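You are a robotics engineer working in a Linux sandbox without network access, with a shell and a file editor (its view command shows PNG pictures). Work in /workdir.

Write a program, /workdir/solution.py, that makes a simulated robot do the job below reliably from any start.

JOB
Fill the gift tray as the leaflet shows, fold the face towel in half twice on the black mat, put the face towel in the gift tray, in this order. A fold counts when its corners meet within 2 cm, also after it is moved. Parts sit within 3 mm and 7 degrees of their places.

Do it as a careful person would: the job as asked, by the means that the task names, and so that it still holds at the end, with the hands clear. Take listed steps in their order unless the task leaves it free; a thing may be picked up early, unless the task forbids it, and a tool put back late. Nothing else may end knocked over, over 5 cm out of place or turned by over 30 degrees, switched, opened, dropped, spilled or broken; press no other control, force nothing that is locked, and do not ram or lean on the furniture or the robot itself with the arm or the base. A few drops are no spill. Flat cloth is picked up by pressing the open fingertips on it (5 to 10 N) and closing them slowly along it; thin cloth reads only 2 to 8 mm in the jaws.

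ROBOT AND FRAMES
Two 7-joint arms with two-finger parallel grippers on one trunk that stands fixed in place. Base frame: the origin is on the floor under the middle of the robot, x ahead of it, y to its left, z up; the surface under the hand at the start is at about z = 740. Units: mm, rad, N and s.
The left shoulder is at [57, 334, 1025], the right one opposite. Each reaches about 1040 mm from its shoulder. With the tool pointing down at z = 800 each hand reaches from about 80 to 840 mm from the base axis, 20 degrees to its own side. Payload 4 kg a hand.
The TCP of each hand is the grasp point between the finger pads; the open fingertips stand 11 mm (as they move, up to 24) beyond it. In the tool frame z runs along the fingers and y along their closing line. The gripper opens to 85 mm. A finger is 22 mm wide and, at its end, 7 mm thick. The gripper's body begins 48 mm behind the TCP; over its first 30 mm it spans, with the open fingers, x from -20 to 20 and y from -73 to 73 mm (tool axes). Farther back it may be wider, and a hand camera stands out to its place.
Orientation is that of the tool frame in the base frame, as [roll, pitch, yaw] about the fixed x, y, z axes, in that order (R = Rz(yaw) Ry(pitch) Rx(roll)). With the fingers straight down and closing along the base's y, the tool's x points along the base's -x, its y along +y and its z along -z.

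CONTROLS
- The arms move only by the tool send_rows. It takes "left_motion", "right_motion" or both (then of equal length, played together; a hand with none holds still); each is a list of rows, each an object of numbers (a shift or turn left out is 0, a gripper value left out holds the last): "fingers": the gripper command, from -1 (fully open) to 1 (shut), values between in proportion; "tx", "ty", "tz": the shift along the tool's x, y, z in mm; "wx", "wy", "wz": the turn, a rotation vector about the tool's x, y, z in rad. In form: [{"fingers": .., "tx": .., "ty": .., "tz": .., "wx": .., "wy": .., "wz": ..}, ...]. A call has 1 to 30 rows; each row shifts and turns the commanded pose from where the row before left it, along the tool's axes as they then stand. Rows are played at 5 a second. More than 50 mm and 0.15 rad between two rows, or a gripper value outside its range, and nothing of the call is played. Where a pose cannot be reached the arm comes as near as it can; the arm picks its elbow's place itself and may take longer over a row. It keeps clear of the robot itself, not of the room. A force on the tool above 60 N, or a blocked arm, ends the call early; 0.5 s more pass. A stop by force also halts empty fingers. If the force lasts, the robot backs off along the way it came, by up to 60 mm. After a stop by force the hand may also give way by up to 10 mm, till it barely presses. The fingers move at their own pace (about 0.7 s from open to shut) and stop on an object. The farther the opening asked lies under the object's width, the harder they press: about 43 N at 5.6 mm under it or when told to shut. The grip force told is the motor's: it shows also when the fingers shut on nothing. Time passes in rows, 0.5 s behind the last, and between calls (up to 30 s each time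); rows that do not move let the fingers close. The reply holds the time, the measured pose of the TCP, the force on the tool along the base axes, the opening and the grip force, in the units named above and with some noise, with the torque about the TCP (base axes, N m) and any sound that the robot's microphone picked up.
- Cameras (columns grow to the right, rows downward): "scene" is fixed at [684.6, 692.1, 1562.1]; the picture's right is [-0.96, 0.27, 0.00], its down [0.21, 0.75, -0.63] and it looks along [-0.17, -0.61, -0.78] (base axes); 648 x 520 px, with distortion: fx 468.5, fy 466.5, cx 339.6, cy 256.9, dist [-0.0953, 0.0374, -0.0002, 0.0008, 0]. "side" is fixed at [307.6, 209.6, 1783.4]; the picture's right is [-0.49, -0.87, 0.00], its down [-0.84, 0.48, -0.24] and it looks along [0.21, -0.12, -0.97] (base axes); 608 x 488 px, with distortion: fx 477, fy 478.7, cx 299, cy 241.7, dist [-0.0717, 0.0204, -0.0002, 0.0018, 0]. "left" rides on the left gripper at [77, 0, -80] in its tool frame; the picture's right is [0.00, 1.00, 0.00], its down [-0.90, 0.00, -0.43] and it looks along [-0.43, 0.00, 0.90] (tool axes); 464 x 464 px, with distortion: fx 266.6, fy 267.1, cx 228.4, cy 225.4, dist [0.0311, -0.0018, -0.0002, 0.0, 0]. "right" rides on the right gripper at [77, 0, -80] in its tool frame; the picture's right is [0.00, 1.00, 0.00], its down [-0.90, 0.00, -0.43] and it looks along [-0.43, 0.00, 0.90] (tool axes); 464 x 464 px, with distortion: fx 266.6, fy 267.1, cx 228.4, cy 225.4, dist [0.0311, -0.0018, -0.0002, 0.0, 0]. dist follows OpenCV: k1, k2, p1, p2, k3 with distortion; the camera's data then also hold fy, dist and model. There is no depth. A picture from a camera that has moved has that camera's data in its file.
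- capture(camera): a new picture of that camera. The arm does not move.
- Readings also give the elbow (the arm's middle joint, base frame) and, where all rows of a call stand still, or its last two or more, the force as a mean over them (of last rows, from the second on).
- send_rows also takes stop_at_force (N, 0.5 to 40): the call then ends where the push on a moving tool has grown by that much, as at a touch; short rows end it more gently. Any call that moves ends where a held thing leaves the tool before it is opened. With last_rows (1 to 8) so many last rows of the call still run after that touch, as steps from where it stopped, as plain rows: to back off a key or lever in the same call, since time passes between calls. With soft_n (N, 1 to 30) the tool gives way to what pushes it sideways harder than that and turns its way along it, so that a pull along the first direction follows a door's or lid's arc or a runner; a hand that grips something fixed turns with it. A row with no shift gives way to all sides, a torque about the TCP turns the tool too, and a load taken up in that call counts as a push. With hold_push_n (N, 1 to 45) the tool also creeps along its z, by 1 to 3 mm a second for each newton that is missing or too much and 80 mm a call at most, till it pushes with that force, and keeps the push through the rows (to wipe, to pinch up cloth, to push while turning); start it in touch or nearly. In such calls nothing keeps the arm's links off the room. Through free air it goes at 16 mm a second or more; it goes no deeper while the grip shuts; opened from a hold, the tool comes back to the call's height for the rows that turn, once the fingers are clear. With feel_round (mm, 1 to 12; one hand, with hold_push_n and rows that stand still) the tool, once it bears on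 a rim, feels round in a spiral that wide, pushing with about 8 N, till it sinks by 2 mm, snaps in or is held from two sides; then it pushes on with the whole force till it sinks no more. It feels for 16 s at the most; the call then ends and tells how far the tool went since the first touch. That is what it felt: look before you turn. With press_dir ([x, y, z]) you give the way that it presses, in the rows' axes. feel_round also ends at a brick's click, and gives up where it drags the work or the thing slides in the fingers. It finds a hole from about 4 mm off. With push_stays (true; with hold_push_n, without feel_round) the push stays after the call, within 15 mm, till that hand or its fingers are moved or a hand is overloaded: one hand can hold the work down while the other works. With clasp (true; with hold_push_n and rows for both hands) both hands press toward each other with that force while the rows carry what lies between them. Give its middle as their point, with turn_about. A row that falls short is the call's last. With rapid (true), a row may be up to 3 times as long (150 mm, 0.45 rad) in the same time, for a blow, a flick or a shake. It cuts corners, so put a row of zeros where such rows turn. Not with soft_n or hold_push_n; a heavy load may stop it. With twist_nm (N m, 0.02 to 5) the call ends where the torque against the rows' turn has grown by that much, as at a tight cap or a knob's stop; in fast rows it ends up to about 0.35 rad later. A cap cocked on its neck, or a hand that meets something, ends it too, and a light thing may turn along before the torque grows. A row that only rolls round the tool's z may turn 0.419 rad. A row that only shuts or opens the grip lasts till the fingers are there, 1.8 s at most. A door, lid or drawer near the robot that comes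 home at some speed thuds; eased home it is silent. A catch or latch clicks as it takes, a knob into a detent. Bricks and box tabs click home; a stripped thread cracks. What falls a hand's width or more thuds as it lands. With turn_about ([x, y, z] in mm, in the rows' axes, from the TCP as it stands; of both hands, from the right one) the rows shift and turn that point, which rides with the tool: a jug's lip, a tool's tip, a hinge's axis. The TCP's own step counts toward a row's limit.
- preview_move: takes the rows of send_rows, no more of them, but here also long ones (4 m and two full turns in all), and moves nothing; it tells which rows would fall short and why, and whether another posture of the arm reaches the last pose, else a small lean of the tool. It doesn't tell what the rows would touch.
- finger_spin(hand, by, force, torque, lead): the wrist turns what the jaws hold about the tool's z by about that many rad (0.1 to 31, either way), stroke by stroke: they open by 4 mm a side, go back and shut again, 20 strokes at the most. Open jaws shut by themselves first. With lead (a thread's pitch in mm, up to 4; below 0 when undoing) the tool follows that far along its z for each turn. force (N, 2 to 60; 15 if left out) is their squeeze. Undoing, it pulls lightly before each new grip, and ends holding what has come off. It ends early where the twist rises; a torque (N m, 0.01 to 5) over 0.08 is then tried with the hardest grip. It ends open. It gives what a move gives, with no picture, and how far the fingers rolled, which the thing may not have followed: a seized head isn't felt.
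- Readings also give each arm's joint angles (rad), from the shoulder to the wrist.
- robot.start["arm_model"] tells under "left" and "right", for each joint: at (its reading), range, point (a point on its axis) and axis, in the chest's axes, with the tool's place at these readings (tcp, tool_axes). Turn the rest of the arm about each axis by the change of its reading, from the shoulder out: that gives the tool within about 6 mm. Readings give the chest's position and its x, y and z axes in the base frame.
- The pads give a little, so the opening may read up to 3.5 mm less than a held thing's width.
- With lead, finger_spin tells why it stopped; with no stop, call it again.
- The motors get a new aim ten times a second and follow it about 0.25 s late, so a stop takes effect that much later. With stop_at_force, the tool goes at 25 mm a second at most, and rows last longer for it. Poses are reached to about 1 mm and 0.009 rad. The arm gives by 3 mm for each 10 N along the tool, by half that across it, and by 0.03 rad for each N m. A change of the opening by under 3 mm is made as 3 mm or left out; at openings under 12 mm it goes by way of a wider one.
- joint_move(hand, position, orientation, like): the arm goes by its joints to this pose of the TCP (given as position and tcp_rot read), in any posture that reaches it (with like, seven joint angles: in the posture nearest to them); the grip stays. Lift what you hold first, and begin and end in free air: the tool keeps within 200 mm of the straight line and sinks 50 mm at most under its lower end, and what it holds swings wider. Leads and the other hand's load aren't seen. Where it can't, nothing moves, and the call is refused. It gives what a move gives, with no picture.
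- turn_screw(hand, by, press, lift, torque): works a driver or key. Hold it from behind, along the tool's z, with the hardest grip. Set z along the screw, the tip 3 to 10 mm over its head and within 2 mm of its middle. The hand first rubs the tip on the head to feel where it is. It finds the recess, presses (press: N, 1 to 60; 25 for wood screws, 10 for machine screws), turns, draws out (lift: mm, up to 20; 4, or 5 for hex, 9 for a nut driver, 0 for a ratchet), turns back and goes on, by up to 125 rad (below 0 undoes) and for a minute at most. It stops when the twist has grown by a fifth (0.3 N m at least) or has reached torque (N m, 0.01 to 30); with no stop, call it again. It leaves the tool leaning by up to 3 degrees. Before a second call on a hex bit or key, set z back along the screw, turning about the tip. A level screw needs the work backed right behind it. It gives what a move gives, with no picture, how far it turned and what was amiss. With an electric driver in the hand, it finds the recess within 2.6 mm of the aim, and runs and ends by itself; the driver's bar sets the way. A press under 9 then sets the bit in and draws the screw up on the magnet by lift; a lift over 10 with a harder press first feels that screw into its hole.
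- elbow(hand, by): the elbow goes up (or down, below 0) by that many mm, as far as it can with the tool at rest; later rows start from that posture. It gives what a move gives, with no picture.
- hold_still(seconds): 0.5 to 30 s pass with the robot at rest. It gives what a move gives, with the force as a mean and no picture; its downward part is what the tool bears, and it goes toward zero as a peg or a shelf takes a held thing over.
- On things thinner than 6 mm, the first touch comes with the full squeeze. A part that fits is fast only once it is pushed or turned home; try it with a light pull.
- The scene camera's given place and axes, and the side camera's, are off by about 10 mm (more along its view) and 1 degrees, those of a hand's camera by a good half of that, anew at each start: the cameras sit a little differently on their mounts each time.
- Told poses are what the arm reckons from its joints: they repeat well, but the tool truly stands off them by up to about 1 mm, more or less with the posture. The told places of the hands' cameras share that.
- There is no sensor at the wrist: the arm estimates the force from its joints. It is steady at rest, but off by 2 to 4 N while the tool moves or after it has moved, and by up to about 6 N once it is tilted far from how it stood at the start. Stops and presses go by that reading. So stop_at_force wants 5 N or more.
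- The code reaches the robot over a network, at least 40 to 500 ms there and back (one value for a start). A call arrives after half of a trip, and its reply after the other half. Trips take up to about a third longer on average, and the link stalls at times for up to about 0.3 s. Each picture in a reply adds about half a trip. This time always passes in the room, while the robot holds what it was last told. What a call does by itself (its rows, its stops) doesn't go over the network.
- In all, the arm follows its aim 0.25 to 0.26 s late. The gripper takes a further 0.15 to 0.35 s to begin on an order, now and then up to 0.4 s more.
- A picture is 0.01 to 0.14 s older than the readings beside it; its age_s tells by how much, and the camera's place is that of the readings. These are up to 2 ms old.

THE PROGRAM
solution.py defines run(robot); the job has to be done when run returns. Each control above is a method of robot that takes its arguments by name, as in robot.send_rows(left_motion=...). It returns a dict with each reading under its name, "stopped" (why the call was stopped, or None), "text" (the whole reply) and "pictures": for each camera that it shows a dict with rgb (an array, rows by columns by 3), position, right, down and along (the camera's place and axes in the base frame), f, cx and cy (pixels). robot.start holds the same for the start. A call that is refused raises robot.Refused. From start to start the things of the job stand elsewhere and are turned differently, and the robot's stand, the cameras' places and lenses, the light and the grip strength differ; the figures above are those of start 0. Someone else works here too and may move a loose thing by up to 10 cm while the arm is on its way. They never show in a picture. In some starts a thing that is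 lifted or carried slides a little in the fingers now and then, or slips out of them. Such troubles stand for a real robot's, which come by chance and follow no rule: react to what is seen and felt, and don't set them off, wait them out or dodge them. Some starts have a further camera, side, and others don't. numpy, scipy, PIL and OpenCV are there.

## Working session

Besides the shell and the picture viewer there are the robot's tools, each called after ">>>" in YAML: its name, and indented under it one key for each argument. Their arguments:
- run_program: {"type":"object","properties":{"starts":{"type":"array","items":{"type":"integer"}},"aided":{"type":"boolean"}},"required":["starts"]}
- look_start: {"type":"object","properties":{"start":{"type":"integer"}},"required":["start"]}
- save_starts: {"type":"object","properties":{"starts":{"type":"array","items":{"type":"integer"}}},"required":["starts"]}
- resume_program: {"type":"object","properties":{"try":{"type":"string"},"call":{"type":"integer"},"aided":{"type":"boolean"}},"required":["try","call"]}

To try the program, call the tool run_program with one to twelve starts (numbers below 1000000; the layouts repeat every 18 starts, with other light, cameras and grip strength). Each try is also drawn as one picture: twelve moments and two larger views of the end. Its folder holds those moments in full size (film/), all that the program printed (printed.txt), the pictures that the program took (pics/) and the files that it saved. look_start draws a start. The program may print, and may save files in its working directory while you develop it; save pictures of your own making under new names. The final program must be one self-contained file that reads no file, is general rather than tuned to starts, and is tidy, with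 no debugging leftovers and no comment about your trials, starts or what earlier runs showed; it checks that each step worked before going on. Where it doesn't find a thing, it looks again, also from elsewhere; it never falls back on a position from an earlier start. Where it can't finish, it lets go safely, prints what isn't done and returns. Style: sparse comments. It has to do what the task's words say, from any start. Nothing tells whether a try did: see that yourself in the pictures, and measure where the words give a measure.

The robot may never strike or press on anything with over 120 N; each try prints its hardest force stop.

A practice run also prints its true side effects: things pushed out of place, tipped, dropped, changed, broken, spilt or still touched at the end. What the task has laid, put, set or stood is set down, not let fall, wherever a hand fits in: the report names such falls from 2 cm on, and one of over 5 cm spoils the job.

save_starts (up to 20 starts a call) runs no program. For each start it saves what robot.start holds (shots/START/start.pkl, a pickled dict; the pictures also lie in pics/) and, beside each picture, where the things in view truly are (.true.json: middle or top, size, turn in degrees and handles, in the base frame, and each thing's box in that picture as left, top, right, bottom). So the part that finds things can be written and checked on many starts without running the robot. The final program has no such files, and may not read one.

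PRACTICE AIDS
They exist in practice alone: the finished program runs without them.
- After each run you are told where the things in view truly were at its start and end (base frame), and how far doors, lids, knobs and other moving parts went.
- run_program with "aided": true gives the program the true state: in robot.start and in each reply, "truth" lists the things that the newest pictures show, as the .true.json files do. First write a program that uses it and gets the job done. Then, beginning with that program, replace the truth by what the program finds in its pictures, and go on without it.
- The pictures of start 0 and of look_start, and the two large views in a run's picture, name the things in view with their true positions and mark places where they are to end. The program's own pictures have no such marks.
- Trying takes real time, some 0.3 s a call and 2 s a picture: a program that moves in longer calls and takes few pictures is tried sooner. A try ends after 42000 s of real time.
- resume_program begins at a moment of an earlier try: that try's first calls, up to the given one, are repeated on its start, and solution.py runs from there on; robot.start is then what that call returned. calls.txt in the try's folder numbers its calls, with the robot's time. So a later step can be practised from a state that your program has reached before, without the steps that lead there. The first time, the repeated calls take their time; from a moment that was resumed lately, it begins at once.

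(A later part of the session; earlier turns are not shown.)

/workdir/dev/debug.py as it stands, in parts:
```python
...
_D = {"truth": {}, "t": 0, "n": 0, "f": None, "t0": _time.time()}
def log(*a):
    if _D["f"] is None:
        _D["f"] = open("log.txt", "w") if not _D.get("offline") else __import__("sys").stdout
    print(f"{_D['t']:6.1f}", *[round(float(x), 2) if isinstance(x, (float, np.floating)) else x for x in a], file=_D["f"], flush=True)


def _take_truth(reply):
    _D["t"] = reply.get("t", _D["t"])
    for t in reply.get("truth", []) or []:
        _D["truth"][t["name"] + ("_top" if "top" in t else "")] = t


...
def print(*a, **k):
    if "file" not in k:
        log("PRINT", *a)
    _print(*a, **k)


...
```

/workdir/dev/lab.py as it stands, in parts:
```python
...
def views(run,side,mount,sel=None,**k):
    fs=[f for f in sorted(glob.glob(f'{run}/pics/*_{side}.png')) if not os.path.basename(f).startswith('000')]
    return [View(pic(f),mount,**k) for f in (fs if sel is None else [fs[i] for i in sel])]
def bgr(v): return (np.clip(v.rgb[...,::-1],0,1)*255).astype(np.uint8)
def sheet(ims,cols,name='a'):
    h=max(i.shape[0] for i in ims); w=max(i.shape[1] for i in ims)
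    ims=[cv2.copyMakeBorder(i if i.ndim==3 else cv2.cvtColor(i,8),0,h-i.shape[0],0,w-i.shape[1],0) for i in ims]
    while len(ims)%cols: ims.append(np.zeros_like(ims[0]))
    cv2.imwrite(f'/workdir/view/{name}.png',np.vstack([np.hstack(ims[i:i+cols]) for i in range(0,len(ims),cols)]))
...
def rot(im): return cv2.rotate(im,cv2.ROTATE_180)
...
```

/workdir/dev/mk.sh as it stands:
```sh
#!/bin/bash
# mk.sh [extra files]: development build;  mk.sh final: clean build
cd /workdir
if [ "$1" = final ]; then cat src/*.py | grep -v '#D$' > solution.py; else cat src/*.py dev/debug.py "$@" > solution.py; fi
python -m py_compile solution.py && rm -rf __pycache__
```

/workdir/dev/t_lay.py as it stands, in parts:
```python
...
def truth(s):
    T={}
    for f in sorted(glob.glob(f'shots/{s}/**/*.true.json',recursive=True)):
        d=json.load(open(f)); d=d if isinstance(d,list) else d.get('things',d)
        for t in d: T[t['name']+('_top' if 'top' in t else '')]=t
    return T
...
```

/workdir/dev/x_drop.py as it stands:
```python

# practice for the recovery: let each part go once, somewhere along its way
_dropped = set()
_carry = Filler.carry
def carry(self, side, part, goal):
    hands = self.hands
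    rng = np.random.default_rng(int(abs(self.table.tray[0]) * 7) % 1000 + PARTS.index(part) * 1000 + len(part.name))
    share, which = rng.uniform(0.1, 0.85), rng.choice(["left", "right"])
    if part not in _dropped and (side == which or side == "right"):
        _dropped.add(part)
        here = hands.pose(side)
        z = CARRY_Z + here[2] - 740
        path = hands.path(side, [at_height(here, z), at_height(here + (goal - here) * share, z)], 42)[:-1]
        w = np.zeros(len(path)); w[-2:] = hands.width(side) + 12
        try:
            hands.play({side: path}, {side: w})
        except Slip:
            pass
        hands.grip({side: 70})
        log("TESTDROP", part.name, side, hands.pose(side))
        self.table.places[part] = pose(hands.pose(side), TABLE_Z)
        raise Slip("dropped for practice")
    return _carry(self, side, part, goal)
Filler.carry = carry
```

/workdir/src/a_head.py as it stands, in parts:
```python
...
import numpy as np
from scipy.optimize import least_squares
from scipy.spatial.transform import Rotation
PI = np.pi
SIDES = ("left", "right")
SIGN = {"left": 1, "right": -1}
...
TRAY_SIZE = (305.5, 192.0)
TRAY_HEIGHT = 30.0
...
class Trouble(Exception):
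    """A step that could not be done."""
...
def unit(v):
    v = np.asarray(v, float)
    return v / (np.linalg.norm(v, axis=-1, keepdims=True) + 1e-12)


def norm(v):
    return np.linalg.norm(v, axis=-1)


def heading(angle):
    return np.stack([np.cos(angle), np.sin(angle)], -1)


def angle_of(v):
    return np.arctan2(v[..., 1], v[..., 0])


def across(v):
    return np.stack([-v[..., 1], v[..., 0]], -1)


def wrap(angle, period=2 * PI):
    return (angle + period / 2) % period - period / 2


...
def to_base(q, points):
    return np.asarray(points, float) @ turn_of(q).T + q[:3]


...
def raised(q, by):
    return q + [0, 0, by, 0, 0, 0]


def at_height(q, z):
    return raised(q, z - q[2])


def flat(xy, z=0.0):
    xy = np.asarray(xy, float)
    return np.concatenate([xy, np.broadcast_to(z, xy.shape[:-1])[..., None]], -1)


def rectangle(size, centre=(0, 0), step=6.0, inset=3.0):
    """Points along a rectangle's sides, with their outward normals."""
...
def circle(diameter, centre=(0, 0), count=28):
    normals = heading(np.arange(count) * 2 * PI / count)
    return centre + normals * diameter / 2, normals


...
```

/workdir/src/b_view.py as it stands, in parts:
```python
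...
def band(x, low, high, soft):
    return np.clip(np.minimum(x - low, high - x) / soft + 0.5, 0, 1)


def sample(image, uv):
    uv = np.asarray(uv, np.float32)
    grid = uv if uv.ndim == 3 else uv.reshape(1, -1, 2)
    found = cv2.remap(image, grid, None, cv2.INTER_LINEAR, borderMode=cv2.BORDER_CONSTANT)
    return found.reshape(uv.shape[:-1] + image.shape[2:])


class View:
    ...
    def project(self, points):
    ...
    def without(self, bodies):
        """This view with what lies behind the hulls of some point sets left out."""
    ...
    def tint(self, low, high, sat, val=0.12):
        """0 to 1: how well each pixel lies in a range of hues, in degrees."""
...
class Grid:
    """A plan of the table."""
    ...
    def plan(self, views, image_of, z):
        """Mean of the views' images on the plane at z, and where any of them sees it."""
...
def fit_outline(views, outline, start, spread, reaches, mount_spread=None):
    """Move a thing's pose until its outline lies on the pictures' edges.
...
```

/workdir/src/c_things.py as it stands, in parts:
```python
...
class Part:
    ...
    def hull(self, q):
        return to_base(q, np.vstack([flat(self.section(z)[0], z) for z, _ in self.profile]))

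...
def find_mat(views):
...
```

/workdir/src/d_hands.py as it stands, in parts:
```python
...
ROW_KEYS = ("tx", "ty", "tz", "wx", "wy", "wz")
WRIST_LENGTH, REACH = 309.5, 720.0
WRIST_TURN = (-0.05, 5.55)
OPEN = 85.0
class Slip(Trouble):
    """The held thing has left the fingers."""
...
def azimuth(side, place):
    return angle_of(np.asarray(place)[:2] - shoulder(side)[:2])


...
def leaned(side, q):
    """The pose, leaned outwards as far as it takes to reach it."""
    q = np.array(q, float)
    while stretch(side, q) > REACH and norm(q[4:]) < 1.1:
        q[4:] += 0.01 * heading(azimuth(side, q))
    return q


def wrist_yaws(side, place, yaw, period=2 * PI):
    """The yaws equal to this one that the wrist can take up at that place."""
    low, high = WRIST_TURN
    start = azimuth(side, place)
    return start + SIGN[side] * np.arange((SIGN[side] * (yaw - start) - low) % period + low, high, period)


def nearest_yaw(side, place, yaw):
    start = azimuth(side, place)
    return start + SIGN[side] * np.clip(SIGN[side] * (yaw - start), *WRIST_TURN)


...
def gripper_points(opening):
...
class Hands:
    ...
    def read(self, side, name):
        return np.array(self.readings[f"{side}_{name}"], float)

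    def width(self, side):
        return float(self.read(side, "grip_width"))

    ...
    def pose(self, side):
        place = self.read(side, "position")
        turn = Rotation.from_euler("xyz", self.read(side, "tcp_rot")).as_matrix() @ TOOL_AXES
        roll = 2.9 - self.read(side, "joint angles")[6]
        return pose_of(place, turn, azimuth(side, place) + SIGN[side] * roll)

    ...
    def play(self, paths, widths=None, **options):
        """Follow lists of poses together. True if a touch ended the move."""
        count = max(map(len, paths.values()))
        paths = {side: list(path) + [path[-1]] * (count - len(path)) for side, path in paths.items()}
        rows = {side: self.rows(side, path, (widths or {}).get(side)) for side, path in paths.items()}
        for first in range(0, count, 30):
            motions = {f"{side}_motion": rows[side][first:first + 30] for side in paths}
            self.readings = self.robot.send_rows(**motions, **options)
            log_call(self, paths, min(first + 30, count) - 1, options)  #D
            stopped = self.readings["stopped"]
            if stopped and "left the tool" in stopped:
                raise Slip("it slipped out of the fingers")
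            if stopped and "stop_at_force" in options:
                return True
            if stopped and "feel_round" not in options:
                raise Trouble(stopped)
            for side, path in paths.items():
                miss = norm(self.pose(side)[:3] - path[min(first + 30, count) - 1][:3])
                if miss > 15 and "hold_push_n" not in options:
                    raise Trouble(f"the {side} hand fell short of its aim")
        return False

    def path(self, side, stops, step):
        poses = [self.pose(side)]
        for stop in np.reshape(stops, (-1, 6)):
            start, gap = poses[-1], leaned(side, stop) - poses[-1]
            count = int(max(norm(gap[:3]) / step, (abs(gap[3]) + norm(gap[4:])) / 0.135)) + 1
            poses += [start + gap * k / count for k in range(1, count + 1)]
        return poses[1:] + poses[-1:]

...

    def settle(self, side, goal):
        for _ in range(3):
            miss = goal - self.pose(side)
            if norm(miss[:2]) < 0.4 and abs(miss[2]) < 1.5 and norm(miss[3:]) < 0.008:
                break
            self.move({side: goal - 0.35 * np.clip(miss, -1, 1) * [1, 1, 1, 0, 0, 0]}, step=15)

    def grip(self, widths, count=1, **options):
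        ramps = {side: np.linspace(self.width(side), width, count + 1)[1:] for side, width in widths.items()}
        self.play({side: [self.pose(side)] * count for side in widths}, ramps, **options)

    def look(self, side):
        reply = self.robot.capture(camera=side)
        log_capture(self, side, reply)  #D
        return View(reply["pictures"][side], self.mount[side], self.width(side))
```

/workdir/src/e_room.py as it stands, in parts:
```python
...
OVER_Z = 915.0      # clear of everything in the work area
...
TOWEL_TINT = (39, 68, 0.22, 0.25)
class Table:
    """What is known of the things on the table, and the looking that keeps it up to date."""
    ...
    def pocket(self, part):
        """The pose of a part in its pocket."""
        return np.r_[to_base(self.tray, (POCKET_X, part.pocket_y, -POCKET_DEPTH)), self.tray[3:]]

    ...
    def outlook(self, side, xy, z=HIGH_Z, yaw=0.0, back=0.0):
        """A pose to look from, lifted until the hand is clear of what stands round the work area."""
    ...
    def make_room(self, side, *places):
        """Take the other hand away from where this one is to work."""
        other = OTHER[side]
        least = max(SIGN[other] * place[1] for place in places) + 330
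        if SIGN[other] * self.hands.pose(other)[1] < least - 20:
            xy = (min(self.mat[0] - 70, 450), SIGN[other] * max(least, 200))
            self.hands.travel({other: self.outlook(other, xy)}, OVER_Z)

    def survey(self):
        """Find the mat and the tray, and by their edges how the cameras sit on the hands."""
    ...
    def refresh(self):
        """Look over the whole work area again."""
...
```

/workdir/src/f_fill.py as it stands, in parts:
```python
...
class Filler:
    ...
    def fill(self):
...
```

View /workdir/view/a.png

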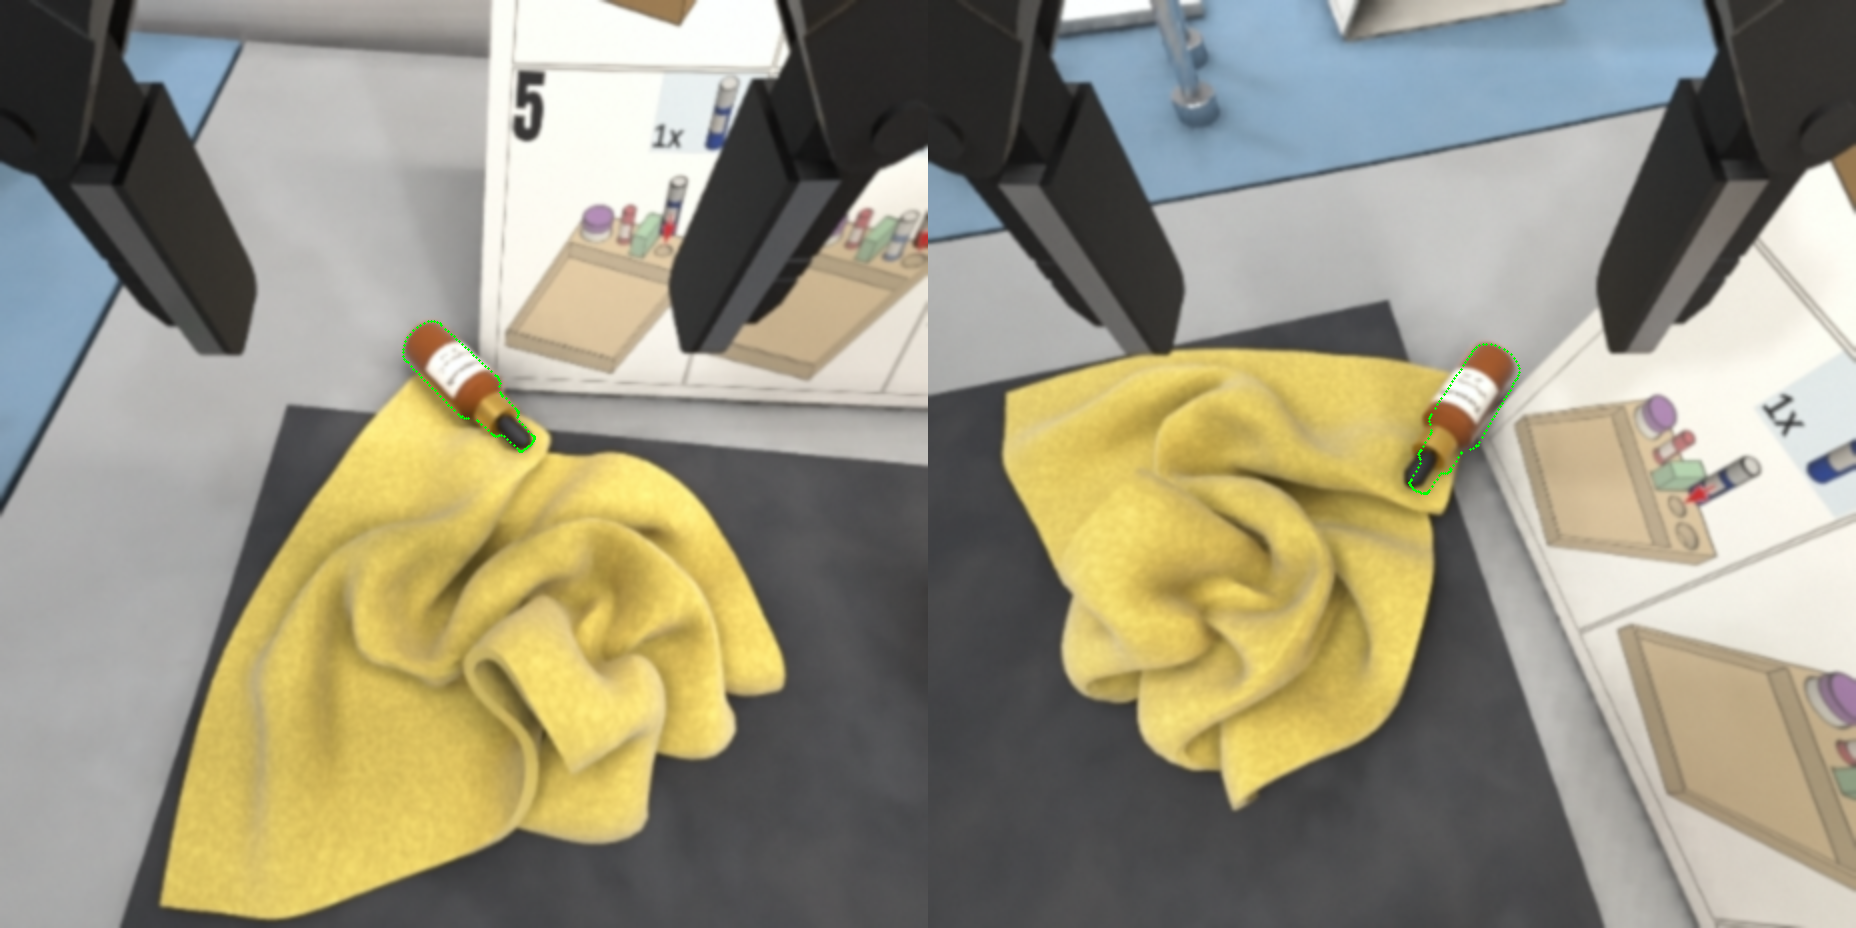

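```bash
cd /workdir && cat > src/g_cloth.py <<'E'


# ---------------------------------------------------------------- the towel in pictures

TOWEL_SHORT, TOWEL_LONG = 250.0, 350.0
CLOTH_Z = 746.0


@dataclass(frozen=True)
class Corner:
    place: np.ndarray
    inward: np.ndarray
    flaw: float     # 0 for a sharp right angle with straight sides, over 4 for a poor one


def towel_image(view):
    """0 to 1: how much of each pixel is towel."""
    yellow, chroma = view.tint(*TOWEL_TINT), view.sat * view.val
    usual = np.median(chroma[yellow > 0.9]) if (yellow > 0.9).any() else 1.0
    return band(view.hue, *TOWEL_TINT[:2], 4) * np.clip(chroma / (0.8 * usual), 0, 1)


class Outline:
    """The towel's outline on the plane at z, counterclockwise, a point to every 2 mm."""

    def __init__(self, view, centre, z=CLOTH_Z):
        grid = Grid(np.subtract(centre, 400), np.add(centre, 400), 1.6)
        towel, seen = grid.plan([view], towel_image, z)
        mask = cv2.morphologyEx((towel > 0.5).astype(np.uint8), cv2.MORPH_OPEN, np.ones((2, 2)), anchor=(0, 0))
        contours = cv2.findContours((towel > 0.5).astype(np.uint8), cv2.RETR_EXTERNAL, cv2.CHAIN_APPROX_NONE)[0]
        cells = max(contours, key=cv2.contourArea, default=np.zeros((1, 1, 2), np.int32))
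        self.area = cv2.contourArea(cells) * grid.cell ** 2
        if self.area < 2500:
            raise Trouble("the towel is not to be seen")
        cells = cells[::-1 if cv2.contourArea(cells, True) < 0 else 1, 0]
        ring = gaussian_filter1d(grid.low + cells * grid.cell, 1.2, axis=0, mode="wrap")
        run = np.r_[0, np.cumsum(norm(np.diff(ring, axis=0)))]
        self.points = np.stack([np.interp(np.arange(0, run[-1], 2.0), run, column) for column in ring.T], -1)
        seen = cv2.erode(seen.astype(np.uint8), np.ones((5, 5)))
        self.seen = sample(seen.astype(np.float32), grid.cells(self.points)) > 0.99
        self.centre = self.points.mean(0)

    def corners(self):
        points, count = self.points, len(self.points)
        back, ahead = (unit(np.roll(points, shift, 0) - points) for shift in (9, -9))
        sharpness = np.where(np.sum(across(ahead) * back, 1) > 0, np.sum(back * ahead, 1), -1)
        found = []
        for i in np.flatnonzero((sharpness == maximum_filter1d(sharpness, 17, mode="wrap")) & (sharpness > -0.75)):
            arms = [(i + sense * np.arange(4, 21)) % count for sense in (-1, 1)]
            if not self.seen[i]:
                continue
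            middles = [points[arm].mean(0) for arm in arms]
            ways = [unit(points[arm[9:]].mean(0) - points[arm[:8]].mean(0)) for arm in arms]
            bent = sum(np.std(points[arm] @ across(way)) for arm, way in zip(arms, ways))
            angle = np.arccos(np.clip(ways[0] @ ways[1], -1, 1))
            normals = across(np.array(ways))
            meet = np.linalg.lstsq(normals, np.sum(normals * middles, 1), rcond=0.1)[0]
            blunt = norm(meet - points[i])
            inward = unit(middles[0] + middles[1] - 2 * points[i]) if blunt > 6 else unit(ways[0] + ways[1])
            found.append(Corner(meet if blunt < 6 else points[i] - inward, inward,
                                abs(angle - PI / 2) / 0.17 + bent / 0.7 + max(blunt - 2, 0) / 1.5))
        return sorted(found, key=lambda corner: corner.flaw)

    def corner_near(self, xy, within):
        near = [corner for corner in self.corners() if norm(corner.place - xy) < within]
        return min(near, key=lambda corner: corner.flaw + norm(corner.place - xy) * 4 / within, default=None)

    def box(self):
        """The four corners of the smallest rectangle round it: near right, far right, far left, near left."""
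        corners = cv2.boxPoints(cv2.minAreaRect(self.points.astype(np.float32))).astype(float)
        return corners[np.argsort(angle_of(corners - corners.mean(0)))]
E
sed -i '/mask = cv2.morphologyEx((towel > 0.5)/d' src/g_cloth.py
sed -i 's/^from scipy.optimize/from scipy.ndimage import gaussian_filter1d, maximum_filter1d\nfrom scipy.optimize/' src/a_head.py
cat >> dev/lab.py <<'E'
def draw_outline(v,o,truth=None,size=464):
    k=size/464; im=cv2.resize(rot(bgr(v)),(size,size),interpolation=cv2.INTER_AREA)
    P=lambda xy,z=CLOTH_Z: np.round((463-v.project(flat(xy,z)))*k).astype(int)
    if o is not None:
      for p,s in zip(P(o.points[::2]),o.seen[::2]): cv2.circle(im,tuple(p),0,(0,160,0) if s else (255,0,255),-1)
      for c in o.corners():
        if c.flaw<9:
            p=P(c.place); cv2.line(im,tuple(p),tuple(P(c.place+c.inward*21)),(255,0,0),1); cv2.putText(im,f'{c.flaw:.1f}',tuple(p+[4,-4]),0,0.42,(255,255,0),1,cv2.LINE_AA)
    if truth and 'face towel' in truth:
        for i,c in enumerate(truth['face towel']['own_corners']):
            p=P(np.array(c[:2]),c[2]); cv2.circle(im,tuple(p),3,(0,0,255),1); cv2.putText(im,'ABCD'[i],tuple(p+[-12,12]),0,0.4,(0,0,255),1,cv2.LINE_AA)
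    return im
E
python - <<'E'
exec(open('/workdir/dev/lab.py').read())
ims=[]
for run in sorted(glob.glob('runs/006_*')):
    T=json.load(open(run+'/truth.json')); ml=np.zeros(6); L=views(run,'left',ml); Rv=views(run,'right',np.zeros(6))
    mat=find_mat([L[0],Rv[0]]); fit_outline([L[i] for i in (1,2,3,4)],mat_outline,mat,[10,10,0.1,0.05,1e-4,1e-4],(10,6,4,2,2),[6,6,6,.012,.012,.012])
    for v in (L[0],L[4]):
        t=time.time(); o=Outline(v,mat[:2]); ims.append(draw_outline(v,o,T))
print(time.time()-t,o.box())
sheet(ims,4)
E
```

```text
0.022429704666137695 [[ 462.66    0.97]
 [ 586.41 -134.97]
 [ 758.93   22.08]
 [ 635.18  158.02]]
```

View /workdir/view/a.png

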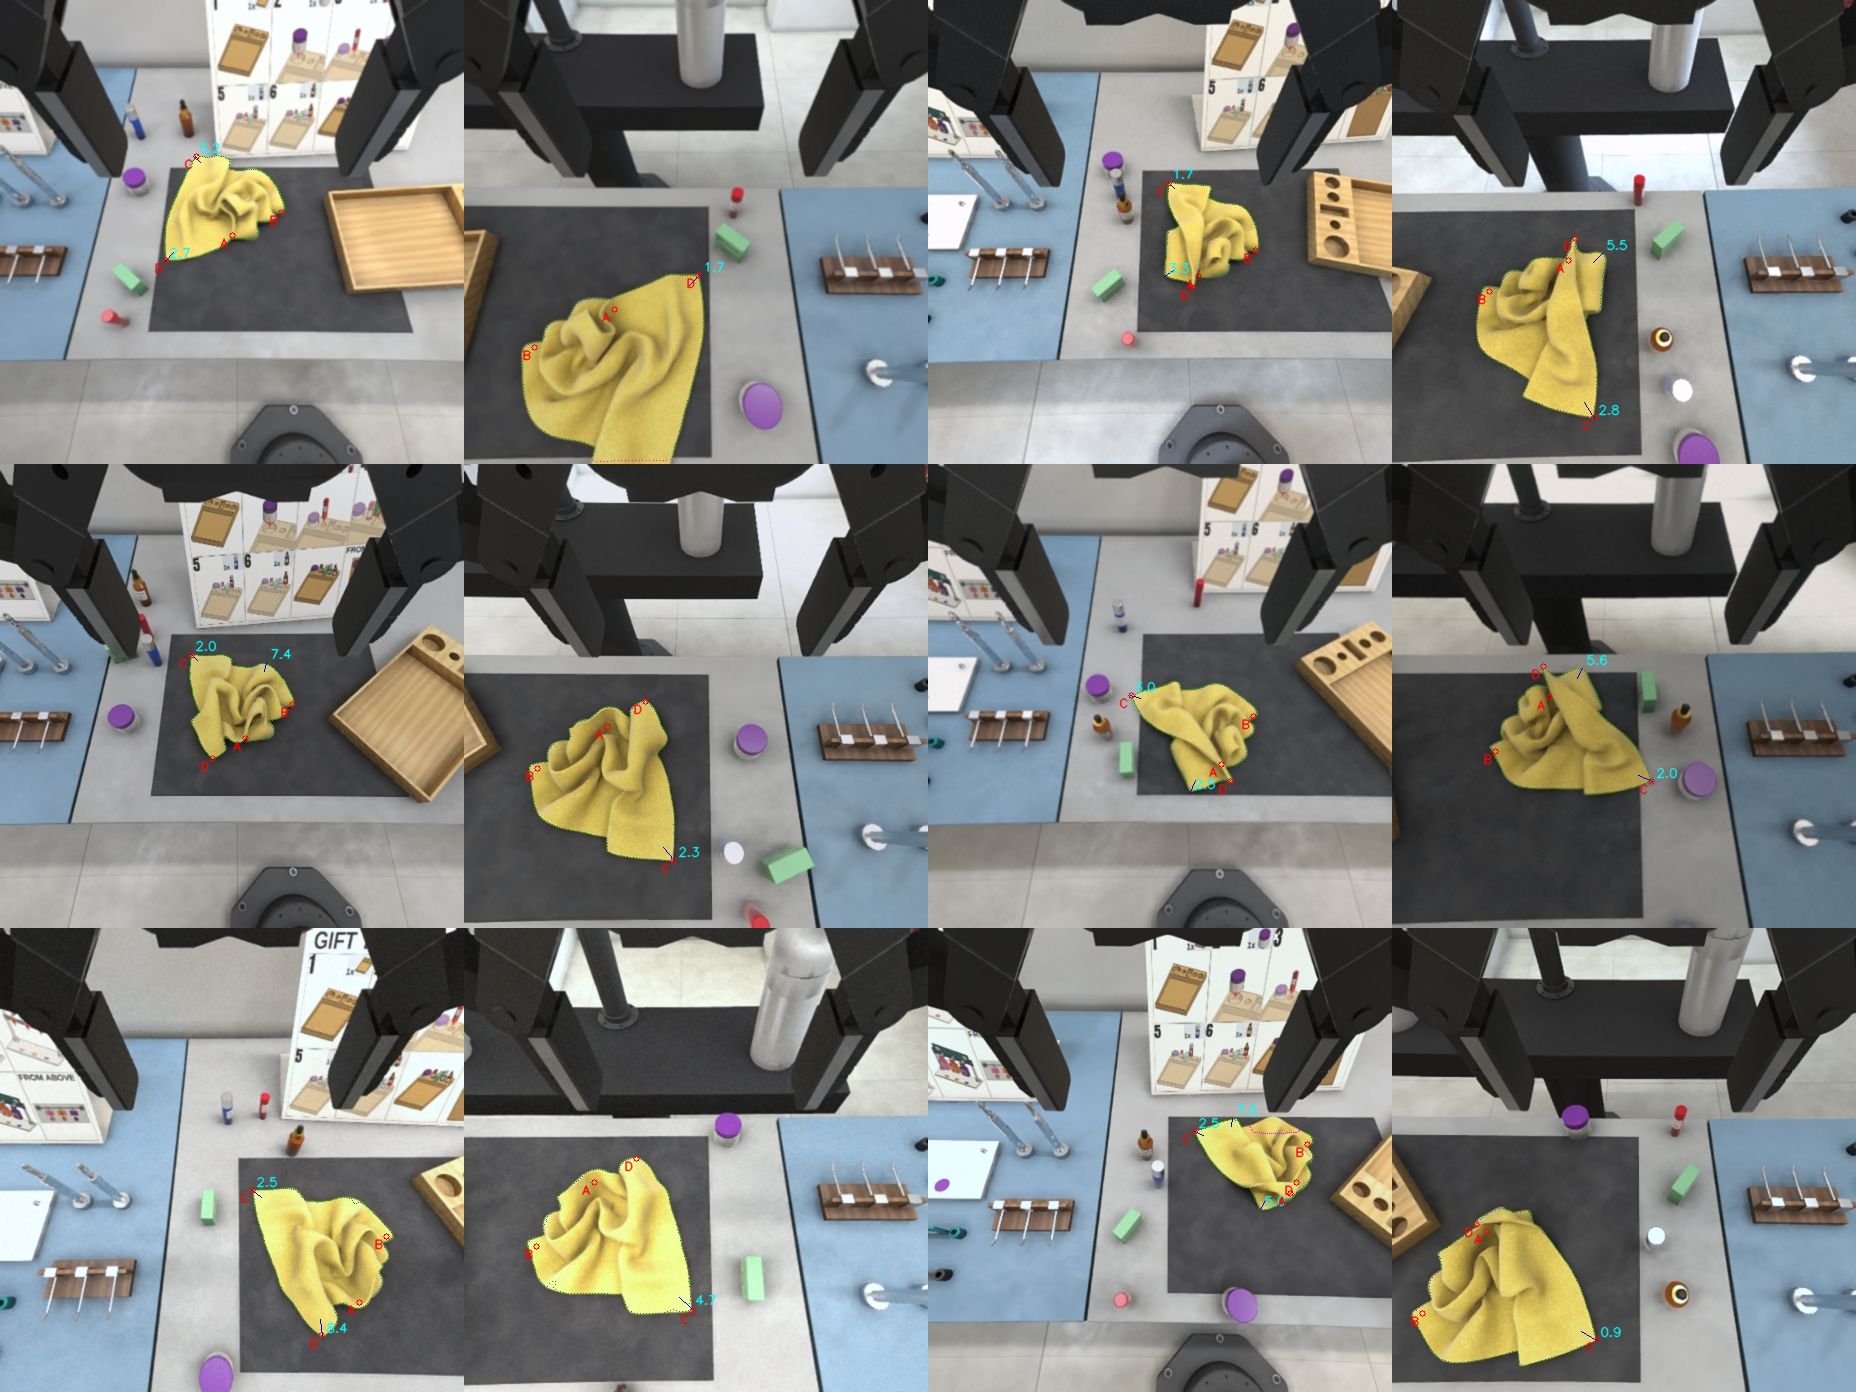

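```bash
cd /workdir && python - <<'E'
p='/workdir/src/d_hands.py'; s=open(p).read()
a=s.index('    def path(self'); b=s.index('    def settle(')
s=s[:a]+'''    def paths(self, goals, step):
        """Straight lines through each hand's poses, which the hands pass at the same times."""
        paths = {side: [self.pose(side)] for side in goals}
        stops = {side: np.reshape(goals[side], (-1, 6)) for side in goals}
        for leg in range(max(map(len, stops.values()))):
            gaps = {side: leaned(side, poses[min(leg, len(poses) - 1)]) - paths[side][-1] for side, poses in stops.items()}
            count = 1 + int(max(max(norm(gap[:3]) / step, (abs(gap[3]) + norm(gap[4:])) / 0.135) for gap in gaps.values()))
            for side, gap in gaps.items():
                paths[side] += list(paths[side][-1] + np.outer(np.arange(1, count + 1) / count, gap))
        return {side: path[1:] + path[-1:] for side, path in paths.items()}

    def move(self, goals, widths=None, step=42.0, **options):
        return self.play(self.paths(goals, step), widths, **options)

    def travel(self, goals, height, widths=None):
        """Go to each hand's goal, no lower than `height` on the way across."""
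        here = {side: self.pose(side) for side in goals}
        legs = [{side: at_height(q, max(q[2], height)) for side, q in ends.items()} for ends in (here, goals)] + [goals]
        if all(q[2] > height - 2 for q in goals.values()):
            del legs[1]
        if all(q[2] > height - 2 for q in here.values()):
            del legs[0]
        self.move({side: [leg[side] for leg in legs] for side in goals}, widths)

'''+s[b:]
s=s.replace('''        count = max(map(len, paths.values()))
        paths = {side: list(path) + [path[-1]] * (count - len(path)) for side, path in paths.items()}
''','''        count = max(map(len, paths.values()))
''')
s=s.replace("309.5, 720.0","309.5, 724.0")
open(p,'w').write(s)
p='/workdir/dev/x_drop.py'; s=open(p).read()
s=s.replace("hands.path(side, [at_height(here, z), at_height(here + (goal - here) * share, z)], 42)[:-1]","hands.paths({side: [at_height(here, z), at_height(here + (goal - here) * share, z)]}, 42)[side][:-1]")
open(p,'w').write(s)
E
cat > src/h_towel.py <<'E'


# ---------------------------------------------------------------- the towel

PINCH_OPENING = 36.0
PINCH_Z = 768.5     # of the TCP, with the fingertips on one layer
INSET = 21.0        # of a pinch from its corner
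HANG_Z = 1190.0


class Towel:
    def __init__(self, table):
        self.table, self.hands = table, table.hands
        self.trail = {}     # for each hand that holds cloth, the angle from its yaw to the cloth

    # -- looking

    def outline(self, side, z=CLOTH_Z):
        table = self.table
        tray = to_base(table.tray, np.array(list(product((-0.5, 0.5), (-0.5, 0.5), (-1, 0)))) * (*TRAY_SIZE, TRAY_HEIGHT))
        view = self.hands.look(side).without([tray] + [part.hull(q) for part, q in table.places.items()])
        return Outline(view, table.mat[:2] + (0, 80), z)

    def overview(self, centre, z=CLOTH_Z):
        goal = self.table.outlook("left", centre - (15, 0), 1140)
        self.table.make_room("left", goal, centre - (0, 100))
        self.hands.travel({"left": goal}, OVER_Z, {"left": OPEN})
        outline = self.outline("left", z)
        log("overview", outline.area, outline.box().round().tolist(), towel_truth())  #D
        return outline

    def right_edge(self):
        """The least y at which the towel and the hands keep clear of the tray."""
        table = self.table
        tray = to_base(table.tray, flat(rectangle(TRAY_SIZE, inset=0)[0]))[:, 1].max()
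        parts = max([part.hull(table.pocket(part))[:, 1].max() for part in table.filled], default=-np.inf)
        return max(table.mat[1] - TOWEL_LONG / 2, tray + 30, parts + 62)

    # -- holding

    def holding(self, side, xy, z, inward):
        """The pose that holds the cloth at xy with the cloth leaving the fingers in that direction."""
        middle = azimuth(side, xy) + SIGN[side] * np.mean(WRIST_TURN)
        yaw = middle + wrap(angle_of(np.asarray(inward, float)) - self.trail[side] - middle)
        return pose(xy, z, nearest_yaw(side, xy, yaw))

    def pinch_pose(self, side, xy, inward):
        """Jaws across `inward`, and if it may be, the camera over the cloth."""
        def cost(q):
            gap = self.table.gap(to_base(leaned(side, q), gripper_points(PINCH_OPENING))).min()
            return max(12 - gap, 0) + 3 * (heading(q[3]) @ inward > 0)

        return min((pose(xy, PINCH_Z, yaw) for yaw in wrist_yaws(side, xy, angle_of(inward), PI)), key=cost)

    def pinch(self, side, xy, inward, opening=PINCH_OPENING, force=7):
        hands, q = self.hands, self.pinch_pose(side, xy, inward)
        q = leaned(side, q)
        hands.move({side: [at_height(q, max(850, min(hands.pose(side)[2], 880))), raised(q, 26)]}, {side: opening})
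        if not hands.move({side: raised(q, -12)}, step=4, stop_at_force=5):
            raise Trouble("the fingers found no towel")
        touch = hands.pose(side)  #D
        hands.grip({side: 0}, 3, hold_push_n=force)
        log("   pinch", side, touch[:3], touch[4:], hands.width(side), hands.read(side, "grip_force"))  #D
        self.trail[side] = wrap(angle_of(inward) - q[3])
        if hands.width(side) < 1.5:
            raise Trouble("the fingers did not get hold of the towel")

    def take_corner(self, side, corner):
        """Look at a corner from close by, and pinch it."""
        q = self.pinch_pose(side, corner.place + INSET * corner.inward, corner.inward)
        self.hands.travel({side: at_height(q, 880)}, 880, {side: OPEN})
        close = self.outline(side).corner_near(corner.place, 22)
        log("corner", side, corner, close, corner_truth(close or corner))  #D
        if close is None:
            raise Trouble("the towel's corner is not where it was")
        self.pinch(side, close.place + INSET * close.inward, close.inward)
        return close

    def move(self, goals, step=30.0, **options):
        touched = self.hands.move(goals, step=step, **options)
        if any(self.hands.width(side) < 1.5 for side in self.trail):
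            raise Slip("the towel slipped out of the fingers")
        return touched

    def release(self, *sides):
        hands = self.hands
        hands.grip(dict.fromkeys(sides, 45.0), 3)
        hands.move({side: [raised(hands.pose(side), 30), raised(hands.pose(side), 120)] for side in sides}, step=25)
        for side in sides:
            self.trail.pop(side, None)

    def both(self, centre, span, z, ahead):
        """Poses for both hands side by side. The cloth leaves each towards the other, and `ahead` along x."""
        return {side: self.holding(side, np.add(centre, (0, SIGN[side] * span / 2)), z, (ahead, -SIGN[side]))
                for side in SIDES}

    def span(self):
        return norm(self.hands.pose("left")[:3] - self.hands.pose("right")[:3])

    def sweep(self, stops, step=25.0):
        self.move({side: [stop[side] for stop in stops] for side in SIDES}, step)

    # -- spreading it out

    def trail_out(self):
        """Hang the towel from the left hand and draw it along the table; return the corner at its tail."""
        table, way = self.table, unit((-0.35, 1))
        start = np.array([table.mat[0] + 25, max(self.right_edge() + 10, table.mat[1] - 60)])
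        self.move({"left": [raised(self.hands.pose("left"), 60), self.holding("left", start, HANG_Z, -way)]})
        self.move({"left": self.holding("left", start + 400 * way, 965, -way)}, 22)
        self.hands.travel({"right": table.outlook("right", start + 60 * way, 960)}, 960, {"right": OPEN})
        outline = self.outline("right")
        tip = outline.points[np.argmin(outline.points @ way)]
        log("tail", tip, outline.corner_near(tip, 25), towel_truth())  #D
        return outline.corner_near(tip, 25) or Corner(tip, way, 9.0)

    def spread(self, outline):
        """Get hold of two opposite corners, then of those of a long side, and lay the towel flat."""
        table = self.table
        corners = outline.corners()
        first = min(corners, key=lambda corner: corner.flaw - norm(corner.place - outline.centre) / 30)
        self.take_corner("left", first)
        self.take_corner("right", self.trail_out())
        middle = np.array([table.mat[0], self.right_edge() + TOWEL_LONG / 2])
        front, back = middle + (-185, 50), middle + (115, 50)
        self.move({"right": raised(self.hands.pose("right"), 40)})
        self.sweep([self.both((front + back) / 2, 310, 1010, 0)])
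        self.move(self.both((front + back) / 2, 394, 1010, 0), 4, stop_at_force=6)
        span = self.span()
        log("diagonal", span, *[self.hands.read(side, "ft_force") for side in SIDES], towel_truth(self.hands))  #D
        self.sweep([self.both(front, span, 1000, 0), self.both(back, span, PINCH_Z + 8, 0)])
        self.release("right")
        held = self.hands.pose("left")[:2] + (0, INSET)
        self.hands.travel({"right": table.outlook("right", back + (-170, -90), 1000)}, 900, {"right": OPEN})
        corners = [corner for corner in self.outline("right").corners() if corner.place[0] < back[0] - 80]
        log("flaps", [(corner.place.round().tolist(), round(corner.flaw, 1), round(norm(corner.place - held))) for corner in corners], towel_truth())  #D
        second = min(corners, key=lambda corner: corner.flaw + abs(norm(corner.place - held) - TOWEL_LONG) / 8, default=None)
        if second is None or abs(norm(second.place - held) - TOWEL_LONG) > 45:
            raise Trouble("the towel's third corner is not to be seen")
        self.take_corner("right", second)
        self.lay_flat(middle)

    def lay_flat(self, middle):
        """With a long side in the hands, draw the towel out on the mat towards the robot."""
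        hands = self.hands
        self.move({side: raised(hands.pose(side), 50) for side in SIDES})
        self.sweep([self.both(middle + (100, 0), 280, 1050, 1)])
        self.move(self.both(middle + (100, 0), TOWEL_LONG - 28, 1050, 1), 4, stop_at_force=6)
        span = self.span()
        log("edge", span, *[self.hands.read(side, "ft_force") for side in SIDES], towel_truth(self.hands))  #D
        self.sweep([self.both(middle + (x, 0), span, z, 1) for x, z in ((165, 1025), (-90, 800), (-135, PINCH_Z + 5))])
        self.release(*SIDES)

    # -- folding

    def arc(self, side, end, height):
        start = self.hands.pose(side)
        return [raised(start + (end - start) * (1 - np.cos(angle)) / 2, height * np.sin(angle))
                for angle in np.linspace(0.5, PI, 8)]

    def first_fold(self, outline):
        """Bring the far corners onto the near ones."""
        corners = [outline.corner_near(xy, 30) for xy in outline.box()]
        log("flat", corners)  #D
        if any(corner is None for corner in corners):
            raise Trouble("the towel does not lie flat")
        ends = {}
        for side, far, near in (("left", corners[2], corners[3]), ("right", corners[1], corners[0])):
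            self.take_corner(side, far)
            ends[side] = pose(near.place + INSET * near.inward, PINCH_Z + 8, self.hands.pose(side)[3])
        self.move({side: self.arc(side, ends[side], 88) for side in SIDES}, 20)
        log("folding", towel_truth(self.hands))  #D
        self.release(*SIDES)

    def finish(self):
        table = self.table
        table.refresh()
        table.cloth = np.zeros((0, 2))
        self.spread(self.overview(table.mat[:2] + (0, 70)))
        middle = np.array([table.mat[0] - 25, self.right_edge() + TOWEL_LONG / 2])
        self.first_fold(self.overview(middle))
        self.overview(middle)
E
cat >> dev/debug.py <<'E'


def towel_truth(hands=None):
    if hands is not None:
        r = hands.robot.capture(camera="scene")
        _take_truth(r)
        with open("shots.jsonl", "a") as f:
            print(_json.dumps({"n": 0, "t": _D["t"], "side": "scene", "mount": [0] * 6, "hand": [0] * 6, "width": 85, "truth": _D["truth"]}), file=f)
    t = _D["truth"].get("face towel")
    if t is None:
        return ""
    c = np.array(t["own_corners"])
    return f"TRUE {c.astype(int).tolist()} open {t['lies_open']} top {t['top_z']} sides {norm(c - np.roll(c, -1, 0)).round().astype(int).tolist()}".replace(", ", ",")


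def corner_truth(corner):
    t = _D["truth"].get("face towel")
    if t is None:
        return ""
    c = np.array(t["own_corners"])
    i = norm(c[:, :2] - corner.place).argmin()
    return f"nearest {'ABCD'[i]} off {(corner.place - c[i, :2]).round()} z {c[i, 2]}"


Corner.__repr__ = lambda c: f"<{c.place[0]:.0f},{c.place[1]:.0f} @{np.rad2deg(angle_of(c.inward)):.0f} f{c.flaw:.1f}>"
E
cat > src/z_run.py <<'E'


def run(robot):
    hands = Hands(robot)
    table = Table(hands)
    table.survey()
    try:
        Filler(table).fill()
        Towel(table).finish()
    except Trouble as trouble:
        print("Not done:", trouble)
E
dev/mk.sh
```

```text
(no output)
```

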